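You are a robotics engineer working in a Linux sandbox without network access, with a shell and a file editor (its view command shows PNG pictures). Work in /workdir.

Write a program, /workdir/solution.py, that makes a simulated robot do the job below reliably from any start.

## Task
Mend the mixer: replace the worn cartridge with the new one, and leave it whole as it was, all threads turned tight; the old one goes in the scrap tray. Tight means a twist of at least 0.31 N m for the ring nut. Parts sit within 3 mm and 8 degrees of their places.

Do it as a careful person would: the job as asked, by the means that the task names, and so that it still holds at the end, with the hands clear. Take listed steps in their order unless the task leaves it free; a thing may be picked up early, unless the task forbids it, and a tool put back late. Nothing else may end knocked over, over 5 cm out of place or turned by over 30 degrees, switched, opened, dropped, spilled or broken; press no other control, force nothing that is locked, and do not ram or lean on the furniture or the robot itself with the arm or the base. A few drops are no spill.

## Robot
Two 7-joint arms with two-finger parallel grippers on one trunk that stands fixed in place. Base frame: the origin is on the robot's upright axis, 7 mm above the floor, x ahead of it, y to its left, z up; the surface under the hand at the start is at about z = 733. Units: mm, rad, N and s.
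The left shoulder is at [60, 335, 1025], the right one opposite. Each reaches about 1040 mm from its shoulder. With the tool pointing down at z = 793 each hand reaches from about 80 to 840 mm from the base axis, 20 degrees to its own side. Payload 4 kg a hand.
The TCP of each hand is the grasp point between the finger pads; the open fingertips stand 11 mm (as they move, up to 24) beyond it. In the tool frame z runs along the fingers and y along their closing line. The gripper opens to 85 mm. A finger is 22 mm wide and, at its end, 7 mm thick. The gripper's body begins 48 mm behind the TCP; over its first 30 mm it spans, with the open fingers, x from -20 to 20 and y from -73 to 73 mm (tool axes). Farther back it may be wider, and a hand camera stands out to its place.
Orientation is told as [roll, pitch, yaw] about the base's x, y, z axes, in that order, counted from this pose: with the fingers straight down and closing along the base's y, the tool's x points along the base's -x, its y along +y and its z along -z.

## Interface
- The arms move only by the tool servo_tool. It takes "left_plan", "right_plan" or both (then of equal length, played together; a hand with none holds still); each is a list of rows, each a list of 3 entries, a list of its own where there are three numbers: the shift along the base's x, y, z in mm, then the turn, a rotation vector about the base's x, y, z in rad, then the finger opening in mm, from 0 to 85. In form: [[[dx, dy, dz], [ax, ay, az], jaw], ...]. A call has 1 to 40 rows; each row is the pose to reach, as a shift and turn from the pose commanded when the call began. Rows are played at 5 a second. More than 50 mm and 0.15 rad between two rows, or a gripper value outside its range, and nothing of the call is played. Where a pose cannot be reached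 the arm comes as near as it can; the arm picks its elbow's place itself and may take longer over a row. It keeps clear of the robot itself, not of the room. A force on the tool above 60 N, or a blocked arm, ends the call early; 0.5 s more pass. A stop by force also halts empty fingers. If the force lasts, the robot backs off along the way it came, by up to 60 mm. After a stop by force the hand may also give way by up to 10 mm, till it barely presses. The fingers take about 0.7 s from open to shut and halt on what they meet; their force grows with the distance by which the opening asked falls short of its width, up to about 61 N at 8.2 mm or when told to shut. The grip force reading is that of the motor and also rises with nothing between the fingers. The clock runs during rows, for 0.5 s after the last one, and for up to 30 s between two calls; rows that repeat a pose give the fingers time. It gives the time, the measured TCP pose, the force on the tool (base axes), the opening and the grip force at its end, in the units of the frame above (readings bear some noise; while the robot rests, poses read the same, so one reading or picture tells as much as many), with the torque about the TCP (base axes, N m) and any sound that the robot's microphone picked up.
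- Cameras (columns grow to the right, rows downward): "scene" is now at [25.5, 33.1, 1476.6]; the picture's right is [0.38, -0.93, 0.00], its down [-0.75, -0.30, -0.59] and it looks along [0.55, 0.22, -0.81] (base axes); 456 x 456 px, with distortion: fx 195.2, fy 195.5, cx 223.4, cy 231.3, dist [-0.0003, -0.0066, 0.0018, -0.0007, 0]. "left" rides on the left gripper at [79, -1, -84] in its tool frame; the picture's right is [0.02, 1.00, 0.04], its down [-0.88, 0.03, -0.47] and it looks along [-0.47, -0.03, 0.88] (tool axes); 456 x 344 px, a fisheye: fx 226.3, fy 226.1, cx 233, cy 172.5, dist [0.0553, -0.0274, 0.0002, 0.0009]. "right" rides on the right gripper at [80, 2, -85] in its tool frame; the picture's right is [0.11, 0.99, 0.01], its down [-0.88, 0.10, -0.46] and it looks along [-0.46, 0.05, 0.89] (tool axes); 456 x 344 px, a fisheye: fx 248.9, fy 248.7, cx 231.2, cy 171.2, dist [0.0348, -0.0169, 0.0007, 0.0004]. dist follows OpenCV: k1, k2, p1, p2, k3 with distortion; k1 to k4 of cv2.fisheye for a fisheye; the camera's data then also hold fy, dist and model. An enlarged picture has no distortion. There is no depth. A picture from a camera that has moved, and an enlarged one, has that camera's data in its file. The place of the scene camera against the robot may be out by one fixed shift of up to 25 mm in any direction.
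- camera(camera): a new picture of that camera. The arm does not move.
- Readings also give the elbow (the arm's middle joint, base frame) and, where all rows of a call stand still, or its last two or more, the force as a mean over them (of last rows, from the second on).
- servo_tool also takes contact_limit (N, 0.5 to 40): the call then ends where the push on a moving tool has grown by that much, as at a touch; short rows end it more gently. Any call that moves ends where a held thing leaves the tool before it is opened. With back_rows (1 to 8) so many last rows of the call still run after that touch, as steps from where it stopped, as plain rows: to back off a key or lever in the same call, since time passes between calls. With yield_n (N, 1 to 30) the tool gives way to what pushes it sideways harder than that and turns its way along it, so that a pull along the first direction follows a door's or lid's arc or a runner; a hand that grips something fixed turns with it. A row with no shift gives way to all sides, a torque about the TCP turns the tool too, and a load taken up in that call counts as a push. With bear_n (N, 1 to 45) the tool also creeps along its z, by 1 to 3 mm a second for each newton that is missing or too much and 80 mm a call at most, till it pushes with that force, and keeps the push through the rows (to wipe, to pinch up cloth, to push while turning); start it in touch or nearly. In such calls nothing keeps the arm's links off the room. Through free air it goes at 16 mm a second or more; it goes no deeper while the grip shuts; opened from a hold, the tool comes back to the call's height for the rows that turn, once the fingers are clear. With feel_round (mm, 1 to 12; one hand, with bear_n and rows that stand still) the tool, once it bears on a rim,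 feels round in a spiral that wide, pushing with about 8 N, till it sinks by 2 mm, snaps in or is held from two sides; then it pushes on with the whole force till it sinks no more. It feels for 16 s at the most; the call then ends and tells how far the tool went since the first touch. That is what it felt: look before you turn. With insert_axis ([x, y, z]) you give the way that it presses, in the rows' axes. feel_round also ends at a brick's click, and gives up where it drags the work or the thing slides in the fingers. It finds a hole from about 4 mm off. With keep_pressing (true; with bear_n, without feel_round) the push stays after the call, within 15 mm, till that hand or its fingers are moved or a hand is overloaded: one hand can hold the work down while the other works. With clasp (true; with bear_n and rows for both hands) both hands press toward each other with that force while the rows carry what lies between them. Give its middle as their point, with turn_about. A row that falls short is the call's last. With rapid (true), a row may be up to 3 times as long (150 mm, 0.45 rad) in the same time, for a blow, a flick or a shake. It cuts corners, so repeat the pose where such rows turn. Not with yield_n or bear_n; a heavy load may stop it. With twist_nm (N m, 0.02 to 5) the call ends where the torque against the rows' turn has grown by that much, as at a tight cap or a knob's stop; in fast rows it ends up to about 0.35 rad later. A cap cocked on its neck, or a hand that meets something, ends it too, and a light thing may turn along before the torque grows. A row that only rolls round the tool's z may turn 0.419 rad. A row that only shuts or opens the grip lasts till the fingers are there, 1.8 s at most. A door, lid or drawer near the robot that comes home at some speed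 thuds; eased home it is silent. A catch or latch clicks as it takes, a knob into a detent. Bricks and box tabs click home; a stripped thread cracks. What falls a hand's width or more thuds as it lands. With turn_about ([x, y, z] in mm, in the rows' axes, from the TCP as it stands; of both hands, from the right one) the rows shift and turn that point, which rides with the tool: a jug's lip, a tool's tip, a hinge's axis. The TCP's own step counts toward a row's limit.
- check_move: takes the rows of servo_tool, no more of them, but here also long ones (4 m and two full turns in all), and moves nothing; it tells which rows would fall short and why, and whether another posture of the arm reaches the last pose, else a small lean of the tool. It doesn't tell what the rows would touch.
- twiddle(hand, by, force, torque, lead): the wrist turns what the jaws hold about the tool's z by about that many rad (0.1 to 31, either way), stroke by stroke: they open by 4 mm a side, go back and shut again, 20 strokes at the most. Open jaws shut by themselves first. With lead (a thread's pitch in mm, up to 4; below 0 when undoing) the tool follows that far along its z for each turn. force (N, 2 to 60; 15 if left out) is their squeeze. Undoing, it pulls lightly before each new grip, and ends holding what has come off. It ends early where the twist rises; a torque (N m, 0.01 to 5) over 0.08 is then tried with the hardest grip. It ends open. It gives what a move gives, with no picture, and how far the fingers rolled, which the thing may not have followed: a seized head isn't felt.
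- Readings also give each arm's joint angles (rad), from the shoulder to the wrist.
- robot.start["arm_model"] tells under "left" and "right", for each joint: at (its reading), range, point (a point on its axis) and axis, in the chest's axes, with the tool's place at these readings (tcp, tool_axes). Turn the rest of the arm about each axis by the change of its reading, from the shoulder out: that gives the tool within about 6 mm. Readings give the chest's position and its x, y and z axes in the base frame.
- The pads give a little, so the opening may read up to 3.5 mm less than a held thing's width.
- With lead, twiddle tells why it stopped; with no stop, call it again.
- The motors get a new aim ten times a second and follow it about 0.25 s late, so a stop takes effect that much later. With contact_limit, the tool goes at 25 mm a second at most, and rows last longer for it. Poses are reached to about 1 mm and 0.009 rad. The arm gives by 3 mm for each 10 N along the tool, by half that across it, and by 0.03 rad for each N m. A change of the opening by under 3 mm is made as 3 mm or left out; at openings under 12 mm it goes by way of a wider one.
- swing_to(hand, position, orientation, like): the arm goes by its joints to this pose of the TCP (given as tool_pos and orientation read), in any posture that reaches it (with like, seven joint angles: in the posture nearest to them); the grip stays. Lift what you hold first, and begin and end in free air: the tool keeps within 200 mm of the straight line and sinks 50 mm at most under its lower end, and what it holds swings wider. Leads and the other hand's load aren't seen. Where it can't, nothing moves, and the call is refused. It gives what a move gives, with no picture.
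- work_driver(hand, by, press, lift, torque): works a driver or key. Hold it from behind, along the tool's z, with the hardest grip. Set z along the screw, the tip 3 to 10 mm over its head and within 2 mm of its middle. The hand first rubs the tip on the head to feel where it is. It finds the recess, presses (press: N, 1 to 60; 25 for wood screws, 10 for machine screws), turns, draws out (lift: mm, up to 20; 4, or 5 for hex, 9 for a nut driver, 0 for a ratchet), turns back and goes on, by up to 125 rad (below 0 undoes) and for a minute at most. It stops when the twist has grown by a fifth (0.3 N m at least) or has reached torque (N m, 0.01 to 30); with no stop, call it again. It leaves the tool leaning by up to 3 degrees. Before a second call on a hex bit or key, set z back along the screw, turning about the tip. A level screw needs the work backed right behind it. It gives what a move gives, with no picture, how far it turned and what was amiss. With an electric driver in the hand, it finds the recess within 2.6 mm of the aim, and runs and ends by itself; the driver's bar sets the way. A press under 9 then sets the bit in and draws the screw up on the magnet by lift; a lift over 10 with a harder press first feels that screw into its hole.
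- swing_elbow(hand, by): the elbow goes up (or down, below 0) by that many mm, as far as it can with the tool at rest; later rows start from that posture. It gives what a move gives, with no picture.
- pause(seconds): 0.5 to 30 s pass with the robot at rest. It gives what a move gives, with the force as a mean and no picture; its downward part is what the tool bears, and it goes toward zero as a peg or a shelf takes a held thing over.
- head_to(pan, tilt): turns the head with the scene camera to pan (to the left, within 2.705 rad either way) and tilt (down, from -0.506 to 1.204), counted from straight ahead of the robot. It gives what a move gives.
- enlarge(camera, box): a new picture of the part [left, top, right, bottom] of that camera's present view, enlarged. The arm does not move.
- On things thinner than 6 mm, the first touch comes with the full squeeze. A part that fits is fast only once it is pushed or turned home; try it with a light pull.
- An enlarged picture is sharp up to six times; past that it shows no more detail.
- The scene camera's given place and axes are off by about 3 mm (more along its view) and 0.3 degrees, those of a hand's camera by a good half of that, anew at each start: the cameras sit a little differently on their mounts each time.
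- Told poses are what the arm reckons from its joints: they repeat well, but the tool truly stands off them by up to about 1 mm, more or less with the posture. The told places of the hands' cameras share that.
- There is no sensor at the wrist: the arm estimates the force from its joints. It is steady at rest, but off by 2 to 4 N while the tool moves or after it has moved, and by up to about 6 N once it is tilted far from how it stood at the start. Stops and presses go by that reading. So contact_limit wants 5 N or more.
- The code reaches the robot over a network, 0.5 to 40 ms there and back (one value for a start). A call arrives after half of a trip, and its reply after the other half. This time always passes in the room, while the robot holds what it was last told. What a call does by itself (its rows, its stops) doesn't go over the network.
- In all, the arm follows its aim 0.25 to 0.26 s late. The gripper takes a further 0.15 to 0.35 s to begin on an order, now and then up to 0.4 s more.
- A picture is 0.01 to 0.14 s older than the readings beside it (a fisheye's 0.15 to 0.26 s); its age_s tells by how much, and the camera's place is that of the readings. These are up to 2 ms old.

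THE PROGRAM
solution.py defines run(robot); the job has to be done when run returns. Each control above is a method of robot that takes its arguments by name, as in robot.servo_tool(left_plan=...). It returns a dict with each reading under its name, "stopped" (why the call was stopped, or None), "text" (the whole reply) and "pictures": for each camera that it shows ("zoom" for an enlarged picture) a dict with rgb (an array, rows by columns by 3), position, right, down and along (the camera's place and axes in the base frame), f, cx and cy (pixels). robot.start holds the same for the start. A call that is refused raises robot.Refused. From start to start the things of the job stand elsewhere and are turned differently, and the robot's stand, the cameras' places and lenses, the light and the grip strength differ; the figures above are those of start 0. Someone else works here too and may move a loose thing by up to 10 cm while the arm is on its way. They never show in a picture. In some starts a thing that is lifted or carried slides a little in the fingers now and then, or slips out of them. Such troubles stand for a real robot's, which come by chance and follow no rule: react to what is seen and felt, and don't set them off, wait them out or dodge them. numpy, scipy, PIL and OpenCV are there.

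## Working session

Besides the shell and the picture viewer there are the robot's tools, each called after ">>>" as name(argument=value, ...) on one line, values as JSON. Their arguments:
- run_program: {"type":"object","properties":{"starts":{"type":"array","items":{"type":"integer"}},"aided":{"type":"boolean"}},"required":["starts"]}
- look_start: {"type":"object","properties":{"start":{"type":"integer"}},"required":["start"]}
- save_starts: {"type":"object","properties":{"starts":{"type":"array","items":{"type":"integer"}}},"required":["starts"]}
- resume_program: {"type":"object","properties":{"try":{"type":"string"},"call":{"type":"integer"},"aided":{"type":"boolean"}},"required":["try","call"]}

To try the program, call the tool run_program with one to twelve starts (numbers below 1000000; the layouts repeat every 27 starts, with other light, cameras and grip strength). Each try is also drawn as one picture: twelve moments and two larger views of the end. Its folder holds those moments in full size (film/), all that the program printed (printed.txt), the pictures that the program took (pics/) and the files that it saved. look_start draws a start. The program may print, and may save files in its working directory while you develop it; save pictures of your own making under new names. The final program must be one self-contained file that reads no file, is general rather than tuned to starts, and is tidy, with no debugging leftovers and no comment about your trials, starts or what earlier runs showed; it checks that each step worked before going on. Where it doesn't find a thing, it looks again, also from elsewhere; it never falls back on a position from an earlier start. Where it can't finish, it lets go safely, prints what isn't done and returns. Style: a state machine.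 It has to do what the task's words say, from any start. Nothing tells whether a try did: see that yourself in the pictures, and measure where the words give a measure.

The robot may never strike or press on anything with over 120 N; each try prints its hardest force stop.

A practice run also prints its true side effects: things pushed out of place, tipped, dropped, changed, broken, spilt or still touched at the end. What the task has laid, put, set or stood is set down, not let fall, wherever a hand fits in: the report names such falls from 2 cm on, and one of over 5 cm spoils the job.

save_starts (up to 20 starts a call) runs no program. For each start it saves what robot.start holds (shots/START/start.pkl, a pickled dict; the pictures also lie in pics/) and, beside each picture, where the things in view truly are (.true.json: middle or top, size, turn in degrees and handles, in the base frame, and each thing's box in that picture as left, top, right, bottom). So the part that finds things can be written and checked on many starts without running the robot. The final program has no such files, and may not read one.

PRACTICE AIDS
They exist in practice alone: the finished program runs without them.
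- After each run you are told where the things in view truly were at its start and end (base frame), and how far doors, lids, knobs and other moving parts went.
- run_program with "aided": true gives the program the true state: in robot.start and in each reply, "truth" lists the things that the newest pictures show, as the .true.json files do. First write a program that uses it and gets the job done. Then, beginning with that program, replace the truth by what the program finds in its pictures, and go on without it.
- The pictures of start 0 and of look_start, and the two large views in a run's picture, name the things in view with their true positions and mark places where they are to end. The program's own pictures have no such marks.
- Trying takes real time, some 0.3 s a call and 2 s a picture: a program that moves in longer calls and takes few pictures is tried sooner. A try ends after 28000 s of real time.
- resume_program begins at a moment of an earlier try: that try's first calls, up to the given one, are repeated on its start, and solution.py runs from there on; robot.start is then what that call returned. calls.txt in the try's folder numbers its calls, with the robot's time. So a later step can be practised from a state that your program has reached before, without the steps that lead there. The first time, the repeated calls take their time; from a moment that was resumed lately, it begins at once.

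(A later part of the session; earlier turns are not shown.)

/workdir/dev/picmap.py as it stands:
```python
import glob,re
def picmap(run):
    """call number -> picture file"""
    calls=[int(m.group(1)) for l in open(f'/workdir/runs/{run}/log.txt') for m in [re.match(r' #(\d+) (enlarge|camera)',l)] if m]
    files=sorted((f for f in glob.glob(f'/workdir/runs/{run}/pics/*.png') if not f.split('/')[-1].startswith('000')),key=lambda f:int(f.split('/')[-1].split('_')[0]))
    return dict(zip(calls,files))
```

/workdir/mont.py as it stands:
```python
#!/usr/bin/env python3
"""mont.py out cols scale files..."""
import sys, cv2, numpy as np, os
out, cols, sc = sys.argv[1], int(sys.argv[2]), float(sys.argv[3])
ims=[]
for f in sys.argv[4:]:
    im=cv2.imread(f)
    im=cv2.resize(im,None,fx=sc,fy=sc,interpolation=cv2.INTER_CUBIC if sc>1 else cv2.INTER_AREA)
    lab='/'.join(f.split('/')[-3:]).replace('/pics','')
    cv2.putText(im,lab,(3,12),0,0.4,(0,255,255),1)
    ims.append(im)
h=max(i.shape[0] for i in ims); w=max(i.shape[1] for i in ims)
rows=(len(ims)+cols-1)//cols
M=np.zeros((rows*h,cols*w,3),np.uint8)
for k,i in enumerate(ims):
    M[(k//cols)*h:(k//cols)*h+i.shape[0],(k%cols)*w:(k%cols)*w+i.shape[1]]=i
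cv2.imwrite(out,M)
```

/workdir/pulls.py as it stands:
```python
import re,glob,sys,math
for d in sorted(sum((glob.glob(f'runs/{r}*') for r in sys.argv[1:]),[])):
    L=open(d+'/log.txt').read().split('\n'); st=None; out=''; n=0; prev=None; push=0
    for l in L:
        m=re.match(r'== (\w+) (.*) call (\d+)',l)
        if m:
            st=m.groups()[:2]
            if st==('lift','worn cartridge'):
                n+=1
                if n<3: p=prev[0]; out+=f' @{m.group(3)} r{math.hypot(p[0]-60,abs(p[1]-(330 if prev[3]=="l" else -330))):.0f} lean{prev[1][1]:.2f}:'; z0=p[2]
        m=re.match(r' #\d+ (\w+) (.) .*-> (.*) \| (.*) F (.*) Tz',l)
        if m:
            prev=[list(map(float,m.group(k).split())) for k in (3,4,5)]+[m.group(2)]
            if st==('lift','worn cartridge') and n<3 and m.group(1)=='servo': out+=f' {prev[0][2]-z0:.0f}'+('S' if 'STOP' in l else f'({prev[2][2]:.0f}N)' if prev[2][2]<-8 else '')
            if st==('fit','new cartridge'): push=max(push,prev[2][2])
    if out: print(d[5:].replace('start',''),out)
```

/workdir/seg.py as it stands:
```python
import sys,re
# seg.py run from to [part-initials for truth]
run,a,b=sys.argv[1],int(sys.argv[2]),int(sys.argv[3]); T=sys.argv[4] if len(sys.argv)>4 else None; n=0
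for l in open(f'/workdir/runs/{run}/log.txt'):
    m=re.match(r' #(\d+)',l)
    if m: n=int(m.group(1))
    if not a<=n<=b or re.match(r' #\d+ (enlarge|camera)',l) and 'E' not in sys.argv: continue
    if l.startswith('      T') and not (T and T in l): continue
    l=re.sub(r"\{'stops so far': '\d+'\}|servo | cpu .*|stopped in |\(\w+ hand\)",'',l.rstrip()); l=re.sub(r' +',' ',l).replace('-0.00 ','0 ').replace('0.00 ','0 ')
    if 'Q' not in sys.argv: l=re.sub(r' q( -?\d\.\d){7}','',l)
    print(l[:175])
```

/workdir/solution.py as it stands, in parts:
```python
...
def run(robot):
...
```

View /workdir/tmp/a.png

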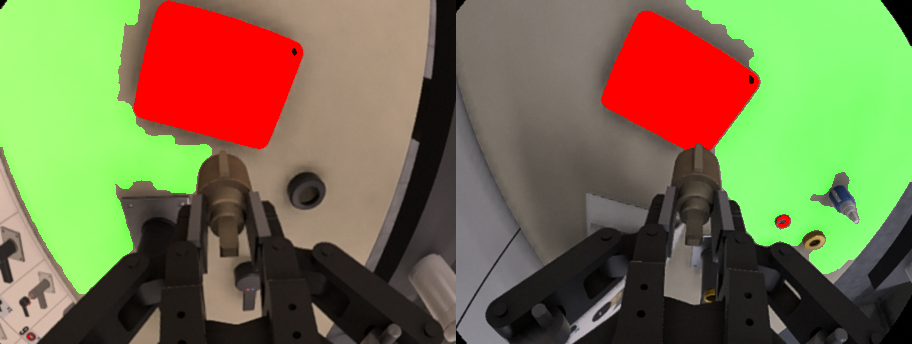

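```bash
cd /workdir && python seg.py 028_start30 196 290 "T new" | grep -v "check\|likelier" | cut -c1-170 | head -100
```

```text
 #196 l t313.4 6x[0.0 0.0 82.9|0 0 0.00|0] -> 569.6 -33.3 933.6 | 0.006 -0.002 -2.924 F -0.1 0.0 -0.2 Tz 0.01 gap 22.3
 T new cartridge [571.0, -34.0, 908.0] 13.0 0 [873.0, 943.0]
 #197 l t316.8 21x[128.4 99.5 -0.3|0 0 -1.90|0] -> 666.4 42.3 932.7 | 0.001 -0.005 1.932 F -0.9 0.8 -0.4 Tz 0.09 gap 0.0 STOP row 14 : the held thing left the tool; {'hea
 T new cartridge [596.0, 49.0, 760.0] -138.0 90 [741.0, 779.0]
PRINT Setback in FIT: row 14 : the held thing left the tool; the commanded pose is now the measured one
== recover new cartridge call 197 t 316.8
 #198 l t317.7 2x[0.0 0.0 0.0|0 0 0.00|0] -> 666.4 42.3 932.9 | 0.001 -0.005 1.934 F -1.1 0.7 -0.5 Tz 0.08 gap 0.0
 T new cartridge [604.0, 56.0, 760.0] -138.0 90 [736.0, 784.0]
 #199 l t319.2 2x[0.0 0.0 0.0|0 0 0.00|38] -> 666.4 42.3 933.0 | 0.001 -0.005 1.934 F -1.0 0.6 -0.5 Tz 0.08 gap 38.0
 #200 l t320.8 5x[0.1 -0.2 46.0|0 0 0.00|38] -> 666.0 42.1 978.6 | 0.001 -0.004 1.934 F -0.5 1.7 -1.0 Tz 0.1 gap 38.0
== find new cartridge call 200 t 320.8
 #202 l t322.6 6x[20.9 29.0 0.0|0 0 -0.46|85] -> 686.9 71.2 978.7 | 0.002 0.000 1.475 F -0.2 -0.7 0.4 Tz 0.06 gap 85.1
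 #203 l t324.2 5x[10.7 -4.4 -58.4|0 0 -0.00|85] -> 698.2 67.4 920.3 | 0.002 -0.002 1.468 F 0.0 -0.1 1.4 Tz 0.04 gap 85.1
 fit see_mixer sup 0.52 d [-0.74 0.41 -0.67] deg [-0.06 -0.1 -0.38] at [698.22 67.27 744. ] yaw -96.1
 #206 l t327.1 8x[-58.4 24.1 164.6|0 0 0.00|85] -> 639.8 91.0 1085.4 | 0.002 -0.002 1.466 F 0.0 -0.5 -1.0 Tz 0.1 gap 85.1
 #207 l t328.9 6x[-12.9 -29.8 -0.2|0 0 -0.41|85] -> 627.1 60.8 1084.2 | -0.002 0.007 1.063 F 0.0 1.2 -0.9 Tz 0.12 gap 85.1
 stance 1 sup 0.52 footing [619. 45. 745.] centre [609. 51. 760.] tilt 90
== inspect new cartridge call 209 t 328.9
 #211 l t338.1 5x[-26.8 -38.6 0.0|0 0 0.21|85] -> 599.9 22.3 1084.8 | 0.000 -0.002 1.267 F 0.0 1.7 -1.5 Tz 0.09 gap 85.1
 #212 l t340.8 11x[0.2 0.1 -255.1|0 0 0.00|85] -> 599.9 22.6 829.0 | 0.004 -0.001 1.274 F -0.9 0.2 -0.6 Tz 0.11 gap 85.1
 #215 l t342.4 5x[0.0 0.0 40.3|0 0 0.00|85] -> 600.0 23.0 869.9 | 0.002 -0.001 1.274 F -0.1 0.7 -1.3 Tz -0.01 gap 85.1
 #216 l t346.2 16x[13.5 26.1 -0.2|0 0 1.40|85] -> 613.9 48.7 869.9 | 0.002 -0.002 2.668 F -0.5 -0.2 0.2 Tz 0.0 gap 85.1
 #217 l t349.9 16x[13.3 26.4 -0.2|0 0 1.40|85] -> 627.1 74.8 869.3 | -0.003 -0.004 -2.215 F -0.4 -0.1 -0.6 Tz 0.1 gap 85.1
 stance 2 sup 0.55 footing [609. 51. 745.] centre [609. 50. 759.] tilt 90
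== pick_up new cartridge call 218 t 349.9
 #219 l t362.6 11x[-15.5 7.0 250.5|0 0 0.00|85] -> 611.5 82.2 1120.0 | -0.001 0.004 -2.209 F -0.5 2.1 0.0 Tz 0.07 gap 85.1
 #220 swing l t366.2 -> 444.2 539.0 1083.5 | 0.005 -0.003 -0.938 F -0.4 1.2 0.3 Tz -0.01 gap 85.1
 #222 r t371.8 24x[139.1 557.3 0.0|-0.01 0 1.37|49] -> 583.4 18.8 1083.4 | 0.004 -0.002 -0.576 F -1.1 0.2 1.9 Tz -0.06 gap 49.1
 #223 r t374.7 12x[34.1 22.4 -265.9|0 0 -0.00|49] -> 617.9 41.3 816.5 | 0.002 -0.002 -0.576 F -1.2 -0.1 1.9 Tz 0.01 gap 49.1
 fit see_part sup 0.57 d [ 0.75 -0.5 0.81] deg [-0.33 -0.38 -0.04] at [627.92 29.46 759.82] yaw -48.2
 fit see_part sup 0.59 d [-0.03 0. 0.06] deg [ 0. -0. 0.02] at [627.89 29.47 759.88] yaw -48.2
 #225 r t378.3 3x[0.5 -0.7 -5.0|0 0 -0.00|49] -> 618.4 40.5 812.3 | 0.002 -0.002 -0.585 F -1.7 0.2 2.1 Tz -0.03 gap 49.1
 #226 r t379.5 3x[-0.1 -0.1 -12.2|0 0 0.00|49] {'contact_limit': 10} -> 617.9 39.7 799.6 | 0.002 -0.002 -0.585 F -1.5 -0.1 1.0 Tz -0.05 gap 49.1
 fit see_part sup 0.57 d [0.31 0.35 0.04] deg [ 0.11 0.06 -0.02] at [628.2 29.81 759.87] yaw -48.3
 fit see_part sup 0.58 d [-0.02 -0. 0.03] deg [ 0. -0. 0.01] at [628.18 29.81 759.9 ] yaw -48.3
 #228 r t382.3 3x[0.0 0.0 -5.0|0 0 0.00|49] -> 618.2 40.0 795.0 | 0.002 -0.002 -0.585 F -2.1 0.6 1.2 Tz 0.01 gap 49.1
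 #229 r t383.9 5x[-0.0 0.2 -22.7|0 0 0.00|49] {'contact_limit': 10} -> 618.4 40.1 771.6 | -0.002 0.005 -0.576 F -1.1 0.7 1.4 Tz 0.12 gap 49.1
 fit see_part sup 0.60 d [-0.65 0.1 -0.3 ] deg [0.12 0.1 0.14] at [627.58 29.95 759.52] yaw -48.3
 fit see_part sup 0.60 d [-0.02 -0.01 0.01] deg [-0. 0. -0.04] at [627.55 29.94 759.53] yaw -48.4
 #231 r t387.5 2x[0.0 0.0 0.0|0 0 0.00|0] -> 618.5 40.6 772.1 | -0.005 0.002 -0.576 F -0.7 0.6 1.1 Tz 0.03 gap 38.3
 T new cartridge [603.0, 55.0, 760.0] -138.0 90 [736.0, 785.0]
PRINT Setback in PICK_UP: the fingers miss the new cartridge
== recover new cartridge call 231 t 387.5
 #232 r t388.9 2x[0.0 0.0 0.0|0 0 0.00|49] -> 618.5 40.6 772.1 | -0.005 0.002 -0.576 F -0.8 0.5 1.0 Tz 0.06 gap 49.1
 T new cartridge [603.0, 55.0, 760.0] -138.0 90 [736.0, 784.0]
 #233 r t390.4 5x[0.0 0.0 46.0|0 0 0.00|49] -> 617.9 40.4 818.2 | -0.005 0.002 -0.576 F -0.5 0.1 -0.1 Tz -0.06 gap 49.1
== find new cartridge call 233 t 390.4
 #235 r t393.4 12x[-35.5 -23.5 266.6|0 0 0.00|85] -> 582.3 17.4 1085.2 | -0.005 0.002 -0.576 F -1.4 -1.1 -0.8 Tz -0.11 gap 85.1
 #236 r t394.9 5x[7.3 -11.1 -0.1|0 0 -0.36|85] -> 590.3 6.1 1084.4 | -0.003 -0.002 -0.937 F -1.7 -0.5 0.9 Tz 0.07 gap 85.1
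 stance 1 sup 0.38 footing [619. 43. 745.] centre [608. 49. 766.] tilt 93
== inspect new cartridge call 238 t 394.9
 #239 swing r t405.8 -> 444.5 -539.4 1083.0 | 0.002 0.000 -1.947 F -0.2 -0.6 2.0 Tz -0.12 gap 85.1
 #241 l t411.0 23x[77.6 -259.6 0.0|0.01 0 -2.04|85] -> 522.8 278.8 1082.6 | -0.003 0.000 -2.976 F -0.3 1.1 -1.5 Tz -0.01 gap 85.1
 #242 l t416.1 23x[76.5 -258.9 0.9|0 0 -2.04|85] -> 598.8 20.0 1083.0 | 0.000 0.007 1.267 F -0.7 0.7 0.6 Tz 0.14 gap 85.1
 #243 l t418.9 11x[0.3 -0.1 -247.1|0 0 0.00|85] -> 598.6 19.5 836.1 | 0.002 0.002 1.264 F -0.8 -0.2 0.4 Tz 0.07 gap 85.1
 #246 l t420.5 5x[0.0 0.0 40.0|0 0 0.00|85] -> 598.8 19.6 876.7 | 0.002 0.002 1.262 F -1.4 -0.7 -1.2 Tz 0.05 gap 85.1
 #247 l t424.3 16x[13.8 26.4 -0.3|0 0 1.40|85] -> 612.3 46.1 876.5 | 0.002 -0.003 2.664 F -0.2 -0.4 -0.7 Tz 0.1 gap 85.1
 #248 l t428.0 16x[13.9 26.4 -0.2|0 0 1.40|85] -> 626.9 73.0 876.7 | -0.002 0.000 -2.218 F -0.2 0.2 0.2 Tz -0.12 gap 85.1
 stance 2 sup 0.55 footing [608. 49. 745.] centre [609. 49. 759.] tilt 89
== pick_up new cartridge call 249 t 428.0
 #250 l t440.7 11x[-15.7 7.1 243.5|0 0 0.00|85] -> 610.3 80.0 1119.6 | -0.002 0.000 -2.220 F 0.4 0.0 -0.2 Tz 0.05 gap 85.1
 #251 swing l t444.2 -> 443.8 538.8 1083.1 | 0.003 0.000 -0.946 F -0.7 0.1 -0.5 Tz -0.05 gap 85.1
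 #253 r t449.6 24x[138.8 557.3 0.0|0 0 1.37|49] -> 583.1 18.6 1082.7 | 0.000 -0.005 -0.573 F -1.2 -0.2 1.3 Tz -0.12 gap 49.1
 #254 r t452.5 12x[33.9 22.1 -265.7|0 0 -0.00|49] -> 617.0 40.6 817.4 | 0.002 0.000 -0.572 F -2.0 1.1 1.5 Tz 0.02 gap 49.1
 fit see_part sup 0.57 d [ 1.19 -0.18 1.46] deg [-0.41 -0.5 0.03] at [628.06 29.31 760.33] yaw -48.0
 fit see_part sup 0.59 d [-0.04 0. 0.1 ] deg [-0. -0. -0.03] at [628. 29.31 760.43] yaw -48.1
 #256 r t456.5 3x[1.2 -0.3 -5.0|0 0 -0.00|49] -> 618.1 40.5 811.4 | 0.002 0.002 -0.581 F -1.6 1.3 2.2 Tz -0.04 gap 49.1
 #257 r t457.7 3x[0.1 -0.2 -11.4|0 0 0.00|49] {'contact_limit': 10} -> 618.1 40.1 800.4 | 0.002 0.002 -0.581 F -1.4 0.8 1.7 Tz -0.01 gap 49.1
 fit see_part sup 0.56 d [-0.22 -0.06 -0.11] deg [0.11 0.07 0.05] at [627.81 29.27 760.26] yaw -48.1
 fit see_part sup 0.56 d [-0.02 -0. 0.02] deg [ 0. -0. -0.01] at [627.79 29.27 760.28] yaw -48.2
 #259 r t460.7 3x[0.0 -0.0 -5.0|0 0 0.00|49] -> 618.3 40.4 795.7 | 0.002 0.002 -0.581 F -2.5 0.6 1.2 Tz -0.07 gap 49.1
 #260 r t462.3 5x[-0.0 -0.1 -22.7|0 0 0.00|49] {'contact_limit': 10} -> 618.2 39.5 772.9 | 0.002 0.000 -0.581 F -1.1 -0.3 1.8 Tz -0.05 gap 49.1
 fit see_part sup 0.60 d [-0.4 0.11 -0.08] deg [0.15 0.13 0.08] at [627.42 29.4 760.11] yaw -48.3
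 fit see_part sup 0.59 d [-0.04 -0. 0.03] deg [ 0. 0. -0.03] at [627.37 29.39 760.14] yaw -48.3
 #262 r t466.0 2x[0.0 0.0 0.0|0 0 0.00|0] -> 618.7 40.3 773.2 | -0.003 -0.004 -0.581 F -1.1 -0.4 1.9 Tz -0.01 gap 38.0
PRINT Setback in PICK_UP: the fingers miss the new cartridge
== recover new cartridge call 262 t 466.0
 #263 r t467.4 2x[0.0 0.0 0.0|0 0 0.00|49] -> 618.7 40.4 773.2 | -0.003 -0.004 -0.581 F -1.0 -0.3 1.6 Tz -0.02 gap 48.8
 #264 r t468.9 5x[0.0 0.0 46.0|0 0 0.00|49] -> 618.1 40.1 818.9 | -0.003 -0.004 -0.581 F -1.5 1.8 0.8 Tz -0.08 gap 48.8
== find new cartridge call 264 t 468.9
 #266 r t471.9 12x[-35.5 -23.5 266.1|0 0 0.00|85] -> 582.5 16.7 1085.0 | -0.003 -0.004 -0.581 F -4.0 0.1 1.0 Tz -0.15 gap 84.8
 #267 r t473.4 5x[7.3 -11.0 -0.0|0 0 -0.36|85] -> 590.7 5.7 1084.8 | 0.000 0.002 -0.937 F -1.7 -0.5 1.4 Tz -0.08 gap 84.8
 stance 1 sup 0.38 footing [619. 43. 745.] centre [608. 49. 766.] tilt 92
== inspect new cartridge call 269 t 473.4
 #270 swing r t486.4 -> 444.5 -538.9 1082.9 | 0.000 0.000 -1.943 F 0.3 0.5 1.5 Tz -0.11 gap 84.8
 #272 l t491.6 23x[77.8 -259.4 0.0|0 0 -2.03|85] -> 522.6 279.4 1083.3 | -0.002 -0.004 -2.973 F -0.9 0.4 -0.6 Tz 0.06 gap 85.1
 #273 l t496.7 23x[77.3 -259.4 -0.1|0 0 -2.04|85] -> 599.2 19.6 1083.2 | 0.000 0.004 1.269 F 0.3 0.6 0.0 Tz -0.04 gap 85.1
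 #274 l t499.5 11x[0.1 0.2 -246.8|0 0 -0.00|85] -> 599.5 19.9 835.9 | 0.000 0.004 1.269 F 0.1 -0.4 0.3 Tz 0.12 gap 85.1
 #277 l t501.1 5x[0.0 0.0 40.2|0 0 0.00|85] -> 599.1 19.6 876.5 | -0.002 0.004 1.269 F -0.5 -0.5 0.2 Tz -0.13 gap 85.1
 #278 l t504.9 16x[13.7 26.5 -0.1|0 0 1.40|85] -> 613.4 46.8 876.4 | -0.002 -0.003 2.663 F -0.3 0.8 0.3 Tz -0.06 gap 85.1
 #279 l t508.6 16x[13.3 26.1 -0.0|0 0 1.40|85] -> 626.1 72.6 876.4 | 0.000 0.002 -2.215 F -0.5 -0.4 -0.9 Tz 0.05 gap 85.1
 stance 2 sup 0.54 footing [608. 49. 745.] centre [609. 49. 759.] tilt 90
== pick_up new cartridge call 280 t 508.6
 #281 l t521.7 11x[-15.1 6.9 243.5|0 0 0.00|85] -> 611.1 79.7 1120.2 | 0.000 0.002 -2.215 F 1.0 0.6 -1.2 Tz 0.0 gap 85.1
 #282 swing l t525.2 -> 443.8 539.0 1083.7 | 0.002 -0.002 -0.944 F -0.1 0.9 0.2 Tz 0.05 gap 85.1
 #284 r t530.6 24x[139.0 556.6 0.0|0 0 1.37|49] -> 583.7 18.0 1082.6 | 0.000 -0.002 -0.572 F -1.7 1.7 1.3 Tz -0.05 gap 48.8
 #285 r t533.6 12x[33.7 22.3 -265.3|0 0 -0.00|49] -> 617.0 39.4 817.0 | 0.000 -0.002 -0.574 F -1.9 0.9 2.3 Tz -0.04 gap 48.8
 fit see_part sup 0.55 d [ 0.96 -0.06 1. ] deg [-0.39 -0.43 -0.08] at [628.06 29.26 760.18] yaw -47.8
 fit see_part sup 0.57 d [-0.05 0.01 0.12] deg [ 0. 0. -0.02] at [627.99 29.27 760.3 ] yaw -47.8
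 #287 r t537.1 3x[1.1 0.3 -5.0|0 0 -0.00|49] -> 618.1 41.0 812.8 | 0.000 -0.002 -0.572 F -0.9 -0.2 2.0 Tz -0.16 gap 48.8
```

```bash
cd /workdir && grep -m1 "== pick_up new" runs/028_start30/log.txt; python - <<'E'
import sys; sys.path.insert(0,'dev')
from picmap import picmap
import subprocess
a=picmap('028_start30')
fs=[a[213],a[218],a[230],'runs/028_start30/fit_230.jpg']
subprocess.run(['python','mont.py','tmp/a.png','4','0.9']+fs)
E
```

```text
== pick_up new cartridge call 179 t 289.4 cpu 35 size 0.9739 level 744.9
```

View /workdir/tmp/a.png

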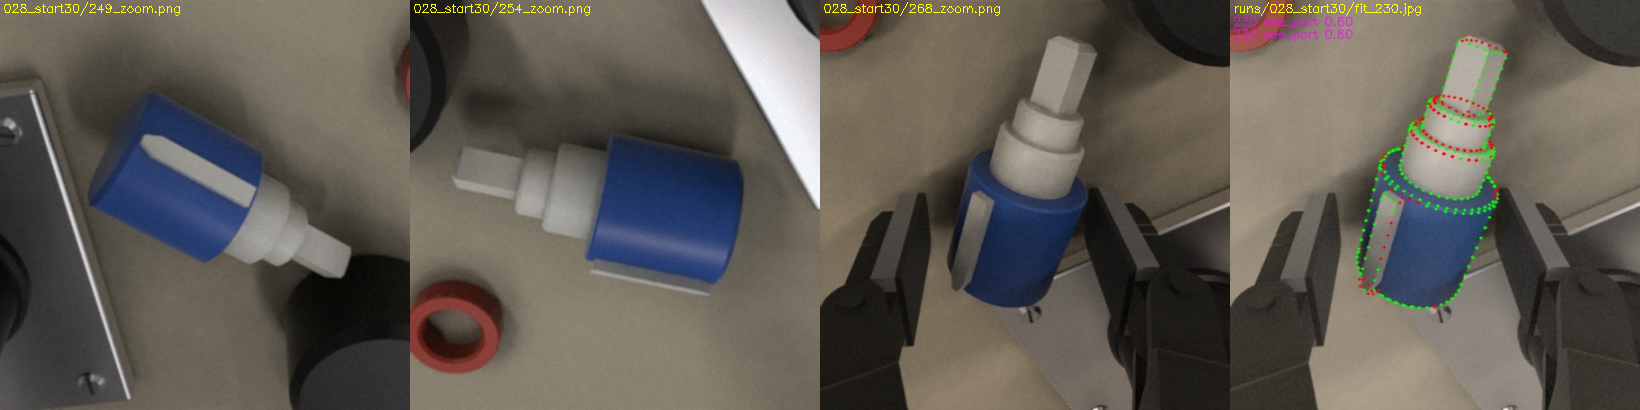

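```bash
cd /workdir && grep "stance\|T new" runs/028_start60/log.txt | head -8; python seg.py 028_start60 192 212 "T new" | grep -v "check\|likelier" | cut -c1-150 | head -24; echo; python seg.py 028_start89 188 204 "T worn" | grep -v "check" | cut -c1-170 | head -40
```

```text
      T new cartridge [728.0, -106.0, 770.0] -142.0 0 [734.0, 807.0]
    stance 1 sup 0.44 footing [ 716. -102.  736.] centre [689. -94. 759.] tilt 128
    stance 1 sup 0.32 footing [ 632. -103.  839.] centre [ 640. -116.  863.] tilt 177
    stance 1 sup -0.10 footing [626. -48. 807.] centre [647. -81. 824.] tilt 87
    stance 1 sup -0.15 footing [621.  -7. 807.] centre [633. -13. 824.] tilt 93
    stance 1 sup 0.30 footing [ 632. -103.  839.] centre [ 635. -104.  864.] tilt 179
    stance 1 sup -0.11 footing [626. -48. 807.] centre [642. -64. 822.] tilt 82
    stance 1 sup -0.15 footing [621.  -7. 807.] centre [623. -19. 834.] tilt 178
PRINT The worn cartridge is in the scrap tray.
== choose new cartridge call 192 t 312.6
== pick_up new cartridge call 192 t 312.6
 #194 r t317.3 15x[26.8 126.2 0.0|0.36 -0.04 1.27|50] -> 699.0 -114.7 924.2 | -0.305 -0.140 -3.042 F 1.6 -0.9 1.0 Tz -0.1 gap 49.7
 #195 r t319.0 6x[10.7 1.7 -92.1|0 0 -0.00|50] -> 709.8 -113.4 831.9 | -0.307 -0.139 -3.042 F 0.8 -1.4 2.7 Tz -0.03 gap 49.7
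 fit see_part sup 0.11 d [ 7.3 -4.65 -0.02] deg [ 0.11 0.43 -0.16] at [718.28 -97.41 775.48] yaw -174.8
 fit see_part sup 0.15 d [-0.07 -0.06 -0.06] deg [-0. -0. -0.03] at [718.22 -97.48 775.42] yaw 152.2
PRINT Setback in PICK_UP: the new cartridge is not seen where it should be
== recover new cartridge call 196 t 319.0
 #197 r t321.8 2x[0.0 0.0 0.0|0 0 0.00|50] -> 709.9 -113.6 832.3 | -0.307 -0.139 -3.044 F 0.8 -1.3 2.7 Tz -0.04 gap 49.7
 #198 r t323.3 5x[3.8 -14.6 46.0|0 0 0.00|50] -> 713.8 -128.0 878.1 | -0.307 -0.138 -3.042 F 0.9 -1.5 0.9 Tz -0.16 gap 49.7
== find new cartridge call 198 t 323.3
 #200 r t325.8 10x[-69.5 -11.2 196.1|0 0 0.00|85] -> 645.0 -138.9 1074.7 | -0.305 -0.138 -3.042 F 2.8 -1.5 0.1 Tz -0.12 gap 85.2
 #201 r t329.5 16x[10.5 26.0 -0.2|-0.36 0.06 -1.36|85] -> 654.8 -113.0 1074.7 | -0.002 -0.004 1.845 F -0.3 -1.6 0.2 Tz 0.0 gap 85.2
 stance 1 sup 0.32 footing [ 632. -103. 839.] centre [ 640. -116. 863.] tilt 177
 stance 1 sup -0.10 footing [626. -48. 807.] centre [647. -81. 824.] tilt 87
 stance 1 sup -0.15 footing [621. -7. 807.] centre [633. -13. 824.] tilt 93
 #207 r t357.1 6x[-32.1 73.2 0.0|0 0 0.13|85] -> 622.3 -39.7 1074.1 | 0.000 0.002 1.972 F -0.2 -2.7 -0.1 Tz -0.1 gap 85.2
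 stance 1 sup 0.30 footing [ 632. -103. 839.] centre [ 635. -104. 864.] tilt 179
 stance 1 sup -0.11 footing [626. -48. 807.] centre [642. -64. 822.] tilt 82
 stance 1 sup -0.15 footing [621. -7. 807.] centre [623. -19. 834.] tilt 178

 #189 l t332.8 5x[0.0 0.0 48.0|0 0 0.00|0] -> 710.9 179.4 885.2 | 0.211 0.766 2.981 F 4.1 -1.8 -4.6 Tz -0.39 gap 21.8 STOP row 5 : the arm was blocked; the comma 
 T worn cartridge [722.0, 171.0, 856.0] -95.0 3 [820.0, 893.0]
PRINT Setback in PARK: row 5 : the arm was blocked; the commanded pose is now the measured one
== recover worn cartridge call 189 t 332.8
 #190 l t333.7 2x[0.0 0.0 0.0|0 0 0.00|0] -> 710.9 179.4 885.2 | 0.211 0.766 2.981 F 4.1 -1.7 -4.7 Tz -0.47 gap 21.8 
 #191 l t336.0 5x[0.0 0.0 46.0|0 0 0.00|0] -> 708.9 180.7 929.3 | 0.217 0.763 2.983 F 1.4 -1.9 0.9 Tz -0.02 gap 16.4 
 T worn cartridge [722.0, 168.0, 895.0] -100.0 14 [855.0, 935.0]
== choose worn cartridge call 191 t 336.0
== scrap worn cartridge call 191 t 336.0
 T worn cartridge [722.0, 169.0, 895.0] -99.0 14 [855.0, 935.0]
 #193 l t340.0 13x[-92.3 -291.2 0.0|0.08 -0.20 -0.01|0] -> 616.9 -111.9 932.1 | 0.018 0.944 2.818 F -0.2 1.1 1.7 Tz -0.23 gap 16.4 
 T worn cartridge [637.0, -121.0, 901.0] -102.0 18 [860.0, 941.0]
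 #194 l t341.9 7x[1.7 0.1 -106.8|0 0 0.00|0] -> 618.5 -110.8 825.0 | 0.016 0.944 2.818 F 1.3 0.0 0.3 Tz -0.28 gap 16.4 
 T worn cartridge [639.0, -120.0, 794.0] -102.0 18 [753.0, 834.0]
 T worn cartridge [639.0, -121.0, 794.0] -102.0 18 [754.0, 834.0]
 #197 l t343.4 4x[0.0 0.0 24.0|0 0 0.00|0] -> 618.4 -111.3 849.2 | 0.016 0.944 2.826 F 2.1 -0.3 1.1 Tz -0.36 gap 16.4 
 T worn cartridge [639.0, -121.0, 818.0] -102.0 18 [778.0, 858.0]
 #198 l t345.3 7x[130.8 -41.2 -0.0|0 0 -0.00|0] -> 749.3 -152.7 849.4 | 0.012 0.944 2.817 F -0.2 -0.8 -1.1 Tz 0.07 gap 16.4 
 T worn cartridge [769.0, -162.0, 818.0] -102.0 18 [778.0, 858.0]
 #199 l t346.6 4x[-0.0 0.1 -24.8|0 0 -0.00|0] -> 749.0 -152.4 824.5 | 0.012 0.944 2.817 F 1.5 -1.1 2.2 Tz -0.08 gap 16.4 
 T worn cartridge [769.0, -162.0, 793.0] -102.0 18 [753.0, 833.0]
 likelier see_held 0.22 0.34
 #201 l t348.9 8x[0.1 -0.0 -31.2|0 0 -0.00|0] {'contact_limit': 6.0} -> 750.2 -152.9 810.2 | 0.011 0.946 2.817 F 1.8 -1.3 1.1 Tz 0.04 gap 16.4 STOP row 7 : the force on t
 T worn cartridge [770.0, -162.0, 779.0] -102.0 18 [739.0, 819.0]
 #202 l t350.0 5x[-1.0 0.4 -16.9|0 0 -0.00|0] {'contact_limit': 6.0} -> 749.6 -153.0 810.3 | 0.012 0.946 2.817 F 0.2 -0.9 2.1 Tz 0.02 gap 16.4 STOP row 3 : the force on t
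 T worn cartridge [770.0, -163.0, 779.0] -102.0 18 [739.0, 819.0]
PRINT Setback in SCRAP: something is in the way of the worn cartridge
== recover worn cartridge call 202 t 350.0
 #203 l t351.0 2x[0.0 0.0 0.0|0 0 0.00|0] -> 749.7 -153.0 810.3 | 0.014 0.946 2.817 F 0.0 -0.9 1.4 Tz 0.01 gap 16.4 
 T worn cartridge [770.0, -162.0, 779.0] -102.0 18 [739.0, 819.0]
 #204 l t353.1 8x[-60.2 21.2 46.0|0 0 0.00|0] -> 688.8 -130.6 856.5 | 0.012 0.944 2.817 F 1.2 -0.9 -0.1 Tz -0.15 gap 16.4 
 T worn cartridge [709.0, -140.0, 825.0] -102.0 18 [785.0, 865.0]
== choose worn cartridge call 204 t 353.1
== scrap worn cartridge call 204 t 353.1
```

```bash
cd /workdir && python seg.py 028_start60 212 260 "T new" | grep "stance\|==\|PRINT" | cut -c1-150 | head -24; python - <<'E'
import sys; sys.path.insert(0,'dev')
from picmap import picmap
import subprocess
a=picmap('028_start60')
fs=[f for k,f in a.items() if 6<k<14]+[f for k,f in a.items() if 200<k<240 and 'zoom' not in f]
subprocess.run(['python','mont.py','tmp/a.png','4','0.8']+fs)
E
```

```text
 stance 1 sup 0.60 footing [ 729. -117. 734.] centre [ 728. -105. 763.] tilt 0
== inspect new cartridge call 215 t 384.4
 stance 2 sup 0.65 footing [ 728. -105. 734.] centre [ 728. -105. 764.] tilt 0
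== pick_up new cartridge call 224 t 407.1
== lift new cartridge call 237 t 445.1
== choose new cartridge call 239 t 447.2
== fit new cartridge call 239 t 447.2
== let_go new cartridge call 260 t 473.6
```

View /workdir/tmp/a.png

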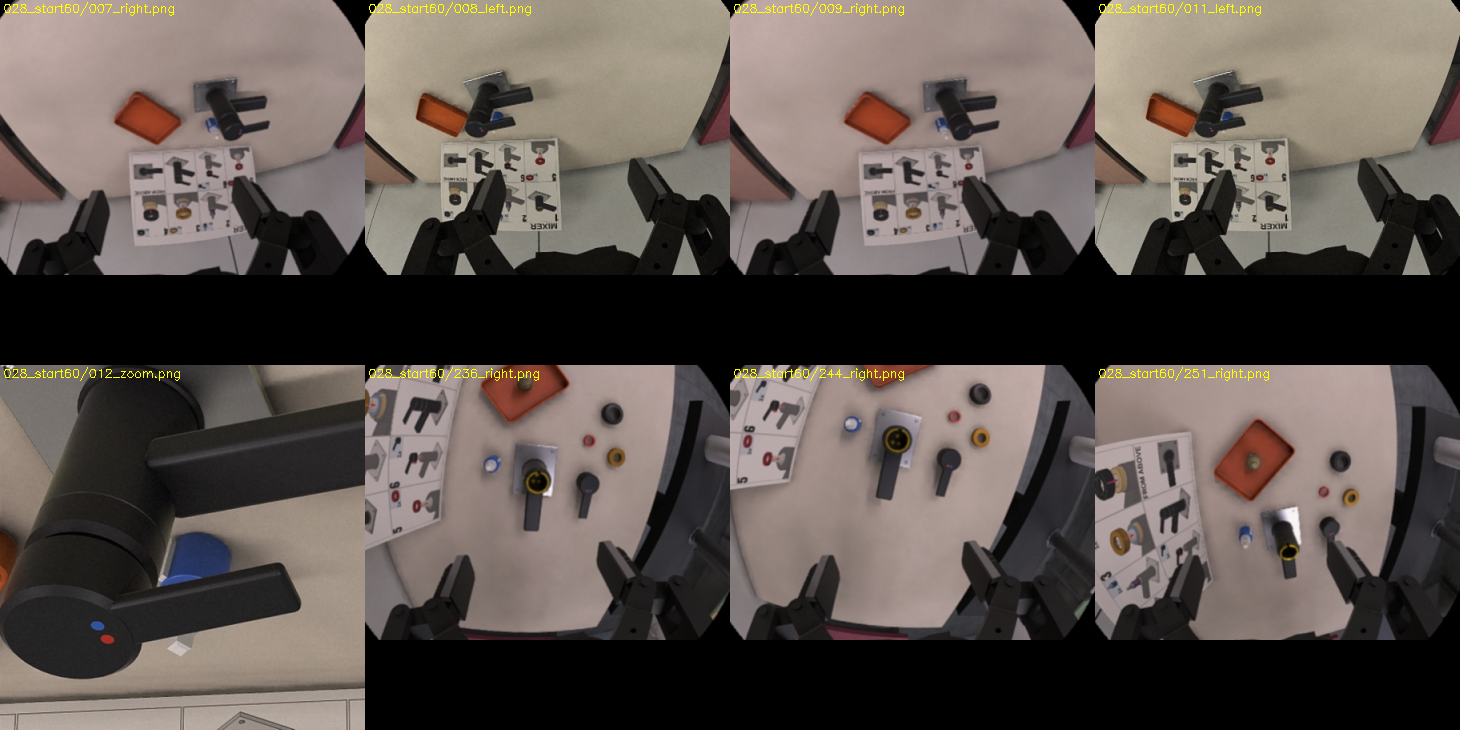

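```bash
cd /workdir && tail -45 solution.py; cat ed.py; python pulls.py 028 2>&1 | tail -15
```

```text
        half = int(np.clip(self.lens.focal[0] * radius / norm(point - camera[:3, 3]), 38, 170))
        x, y = np.clip(self.lens.project(point, camera), half, self.lens.size - half).astype(int)
        reply = self.robot.enlarge(
            camera=self.side, box=[int(x - half), int(y - half), int(x + half), int(y + half)])
        view = View(reply["pictures"]["zoom"], self.correction, self.screens())
        self.table_colours.append(view.table)
        view.table = np.median(self.table_colours, 0)
        return view

    def calibrate(self):
        """Corrects the camera's given place by where it sees the open finger pads."""
        views = [self.zoom(apply(self.pose, (3, y, -6)), 27) for y in (-44, 44)]
        for view in views:
            view.screens = []
        self.table_colours.clear()
        camera = views[0].pose
        fit = Fit(views, [Body(pad_shape(85), self.pose)], frame(self.pose[:3, :3], camera[:3, 3]),
                  [3, 3, 3, 0.003, 0.003, 0.003], moves(around(6, 1), around(5, 1), around(7, 1)))
        if fit.support > 0.5:
            self.correction = self.correction @ inv(camera) @ inv(fit.motion) @ camera


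np.set_printoptions(precision=1, suppress=True, linewidth=200)
class A(Arm):
    def __init__(s, robot):
        s.robot, s.side, s.jaw, s.heard = robot, 'left', 0.0, ''
        s.idle_twists = deque([0]); s.read(robot.start); s.aim = s.pose; s.p0 = s.pose; s.outward=1; s.shoulder = np.array([60.0, 330.0, 1025.0])
    def read(s, r):
        Arm.read(s, r); s.r = r
    def show(s, tag=''):
        T = [(x['centre'][2], x['tilt']) for x in s.r.get('truth') or [] if x['name'] == 'worn cartridge' and 'centre' in x]
        f = lambda v, n=1: ' '.join(f'{x:.{n}f}' for x in v)
        print(tag, 'aim', f(s.aim[:3, 3] - s.p0[:3, 3], 0), '|', f(np.degrees(turn_between(s.p0, s.aim))), 'at', f(s.pose[:3, 3] - s.p0[:3, 3]), '|', f(np.degrees(turn_between(s.p0, s.pose))), 'F', f(s.force, 0), 'M', f(s.r['left_torque']), *T, (s.r['stopped'] or '')[30:60], s.r.get('heard', ''))
def run(robot):
    a = A(robot); print(a.strength(a.pose))
    for n in range(4):
        a.show(str(np.round(a.joints,1))); F=[]
        for k in range(8):
            x, y, z = a.force
            e = 0.7 * turn_between(a.pose, a.p0)
            goal = frame((turn(*e) @ a.aim)[:3, :3], a.aim[:3, 3] + [0.2 * x, 0.2 * y, 3])
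            st = a.servo([a.row(between(a.aim, goal, s)) for s in (0.5, 1, 1)], goal); F.append(round(a.force[2]))
            if st: break
        a.show(str(F))
        a.slide(a.p0, 8); a.lower_elbow()
import glob
def sub(letter, old, new, count=1):
    f=glob.glob(f'/workdir/dev/src/{letter}_*.py')[0]; s=open(f).read()
    assert s.count(old)>=1 and (count==0 or s.count(old)==count), (letter, s.count(old), old[:60])
    open(f,'w').write(s.replace(old,new))
def method(letter, name, new):
    """Replace a whole method (4-space indent) by new text."""
    import re
    f=glob.glob(f'/workdir/dev/src/{letter}_*.py')[0]; s=open(f).read()
    m=re.search(r'^    def '+name+r'\(.*?\n(?=\n+(?:    (?:def|@|#)|\S|\Z))', s, re.S|re.M)
    assert m, name
    open(f,'w').write(s[:m.start()]+new.lstrip('\n')+s[m.end():] if new else s[:m.start()]+s[m.end()+1:])
028_30  @158 r684 lean0.30: 46
028_33  @155 r615 lean0.00: 46
028_39  @153 r646 lean0.15: 47 @179 r602 lean0.00: 46
028_60  @173 r615 lean0.00: 46
028_81  @143 r598 lean-0.01: 47
028_82  @146 r661 lean0.15: 0S 1S 1S @168 r648 lean0.90: 1S 2S 5(-51N)
028_83  @148 r638 lean0.00: 2S 3S 4S @164 r626 lean0.60: 47
028_85  @153 r549 lean0.00: 46
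028_86  @148 r641 lean-0.00: 46
028_89  @151 r675 lean0.30: 2S 2S 3S @173 r665 lean1.06: 2S 4S 5(-43N)
028_90  @143 r607 lean0.00: 46 @179 r503 lean0.00: 46
028_92  @148 r625 lean0.00: 16(-22N)
```

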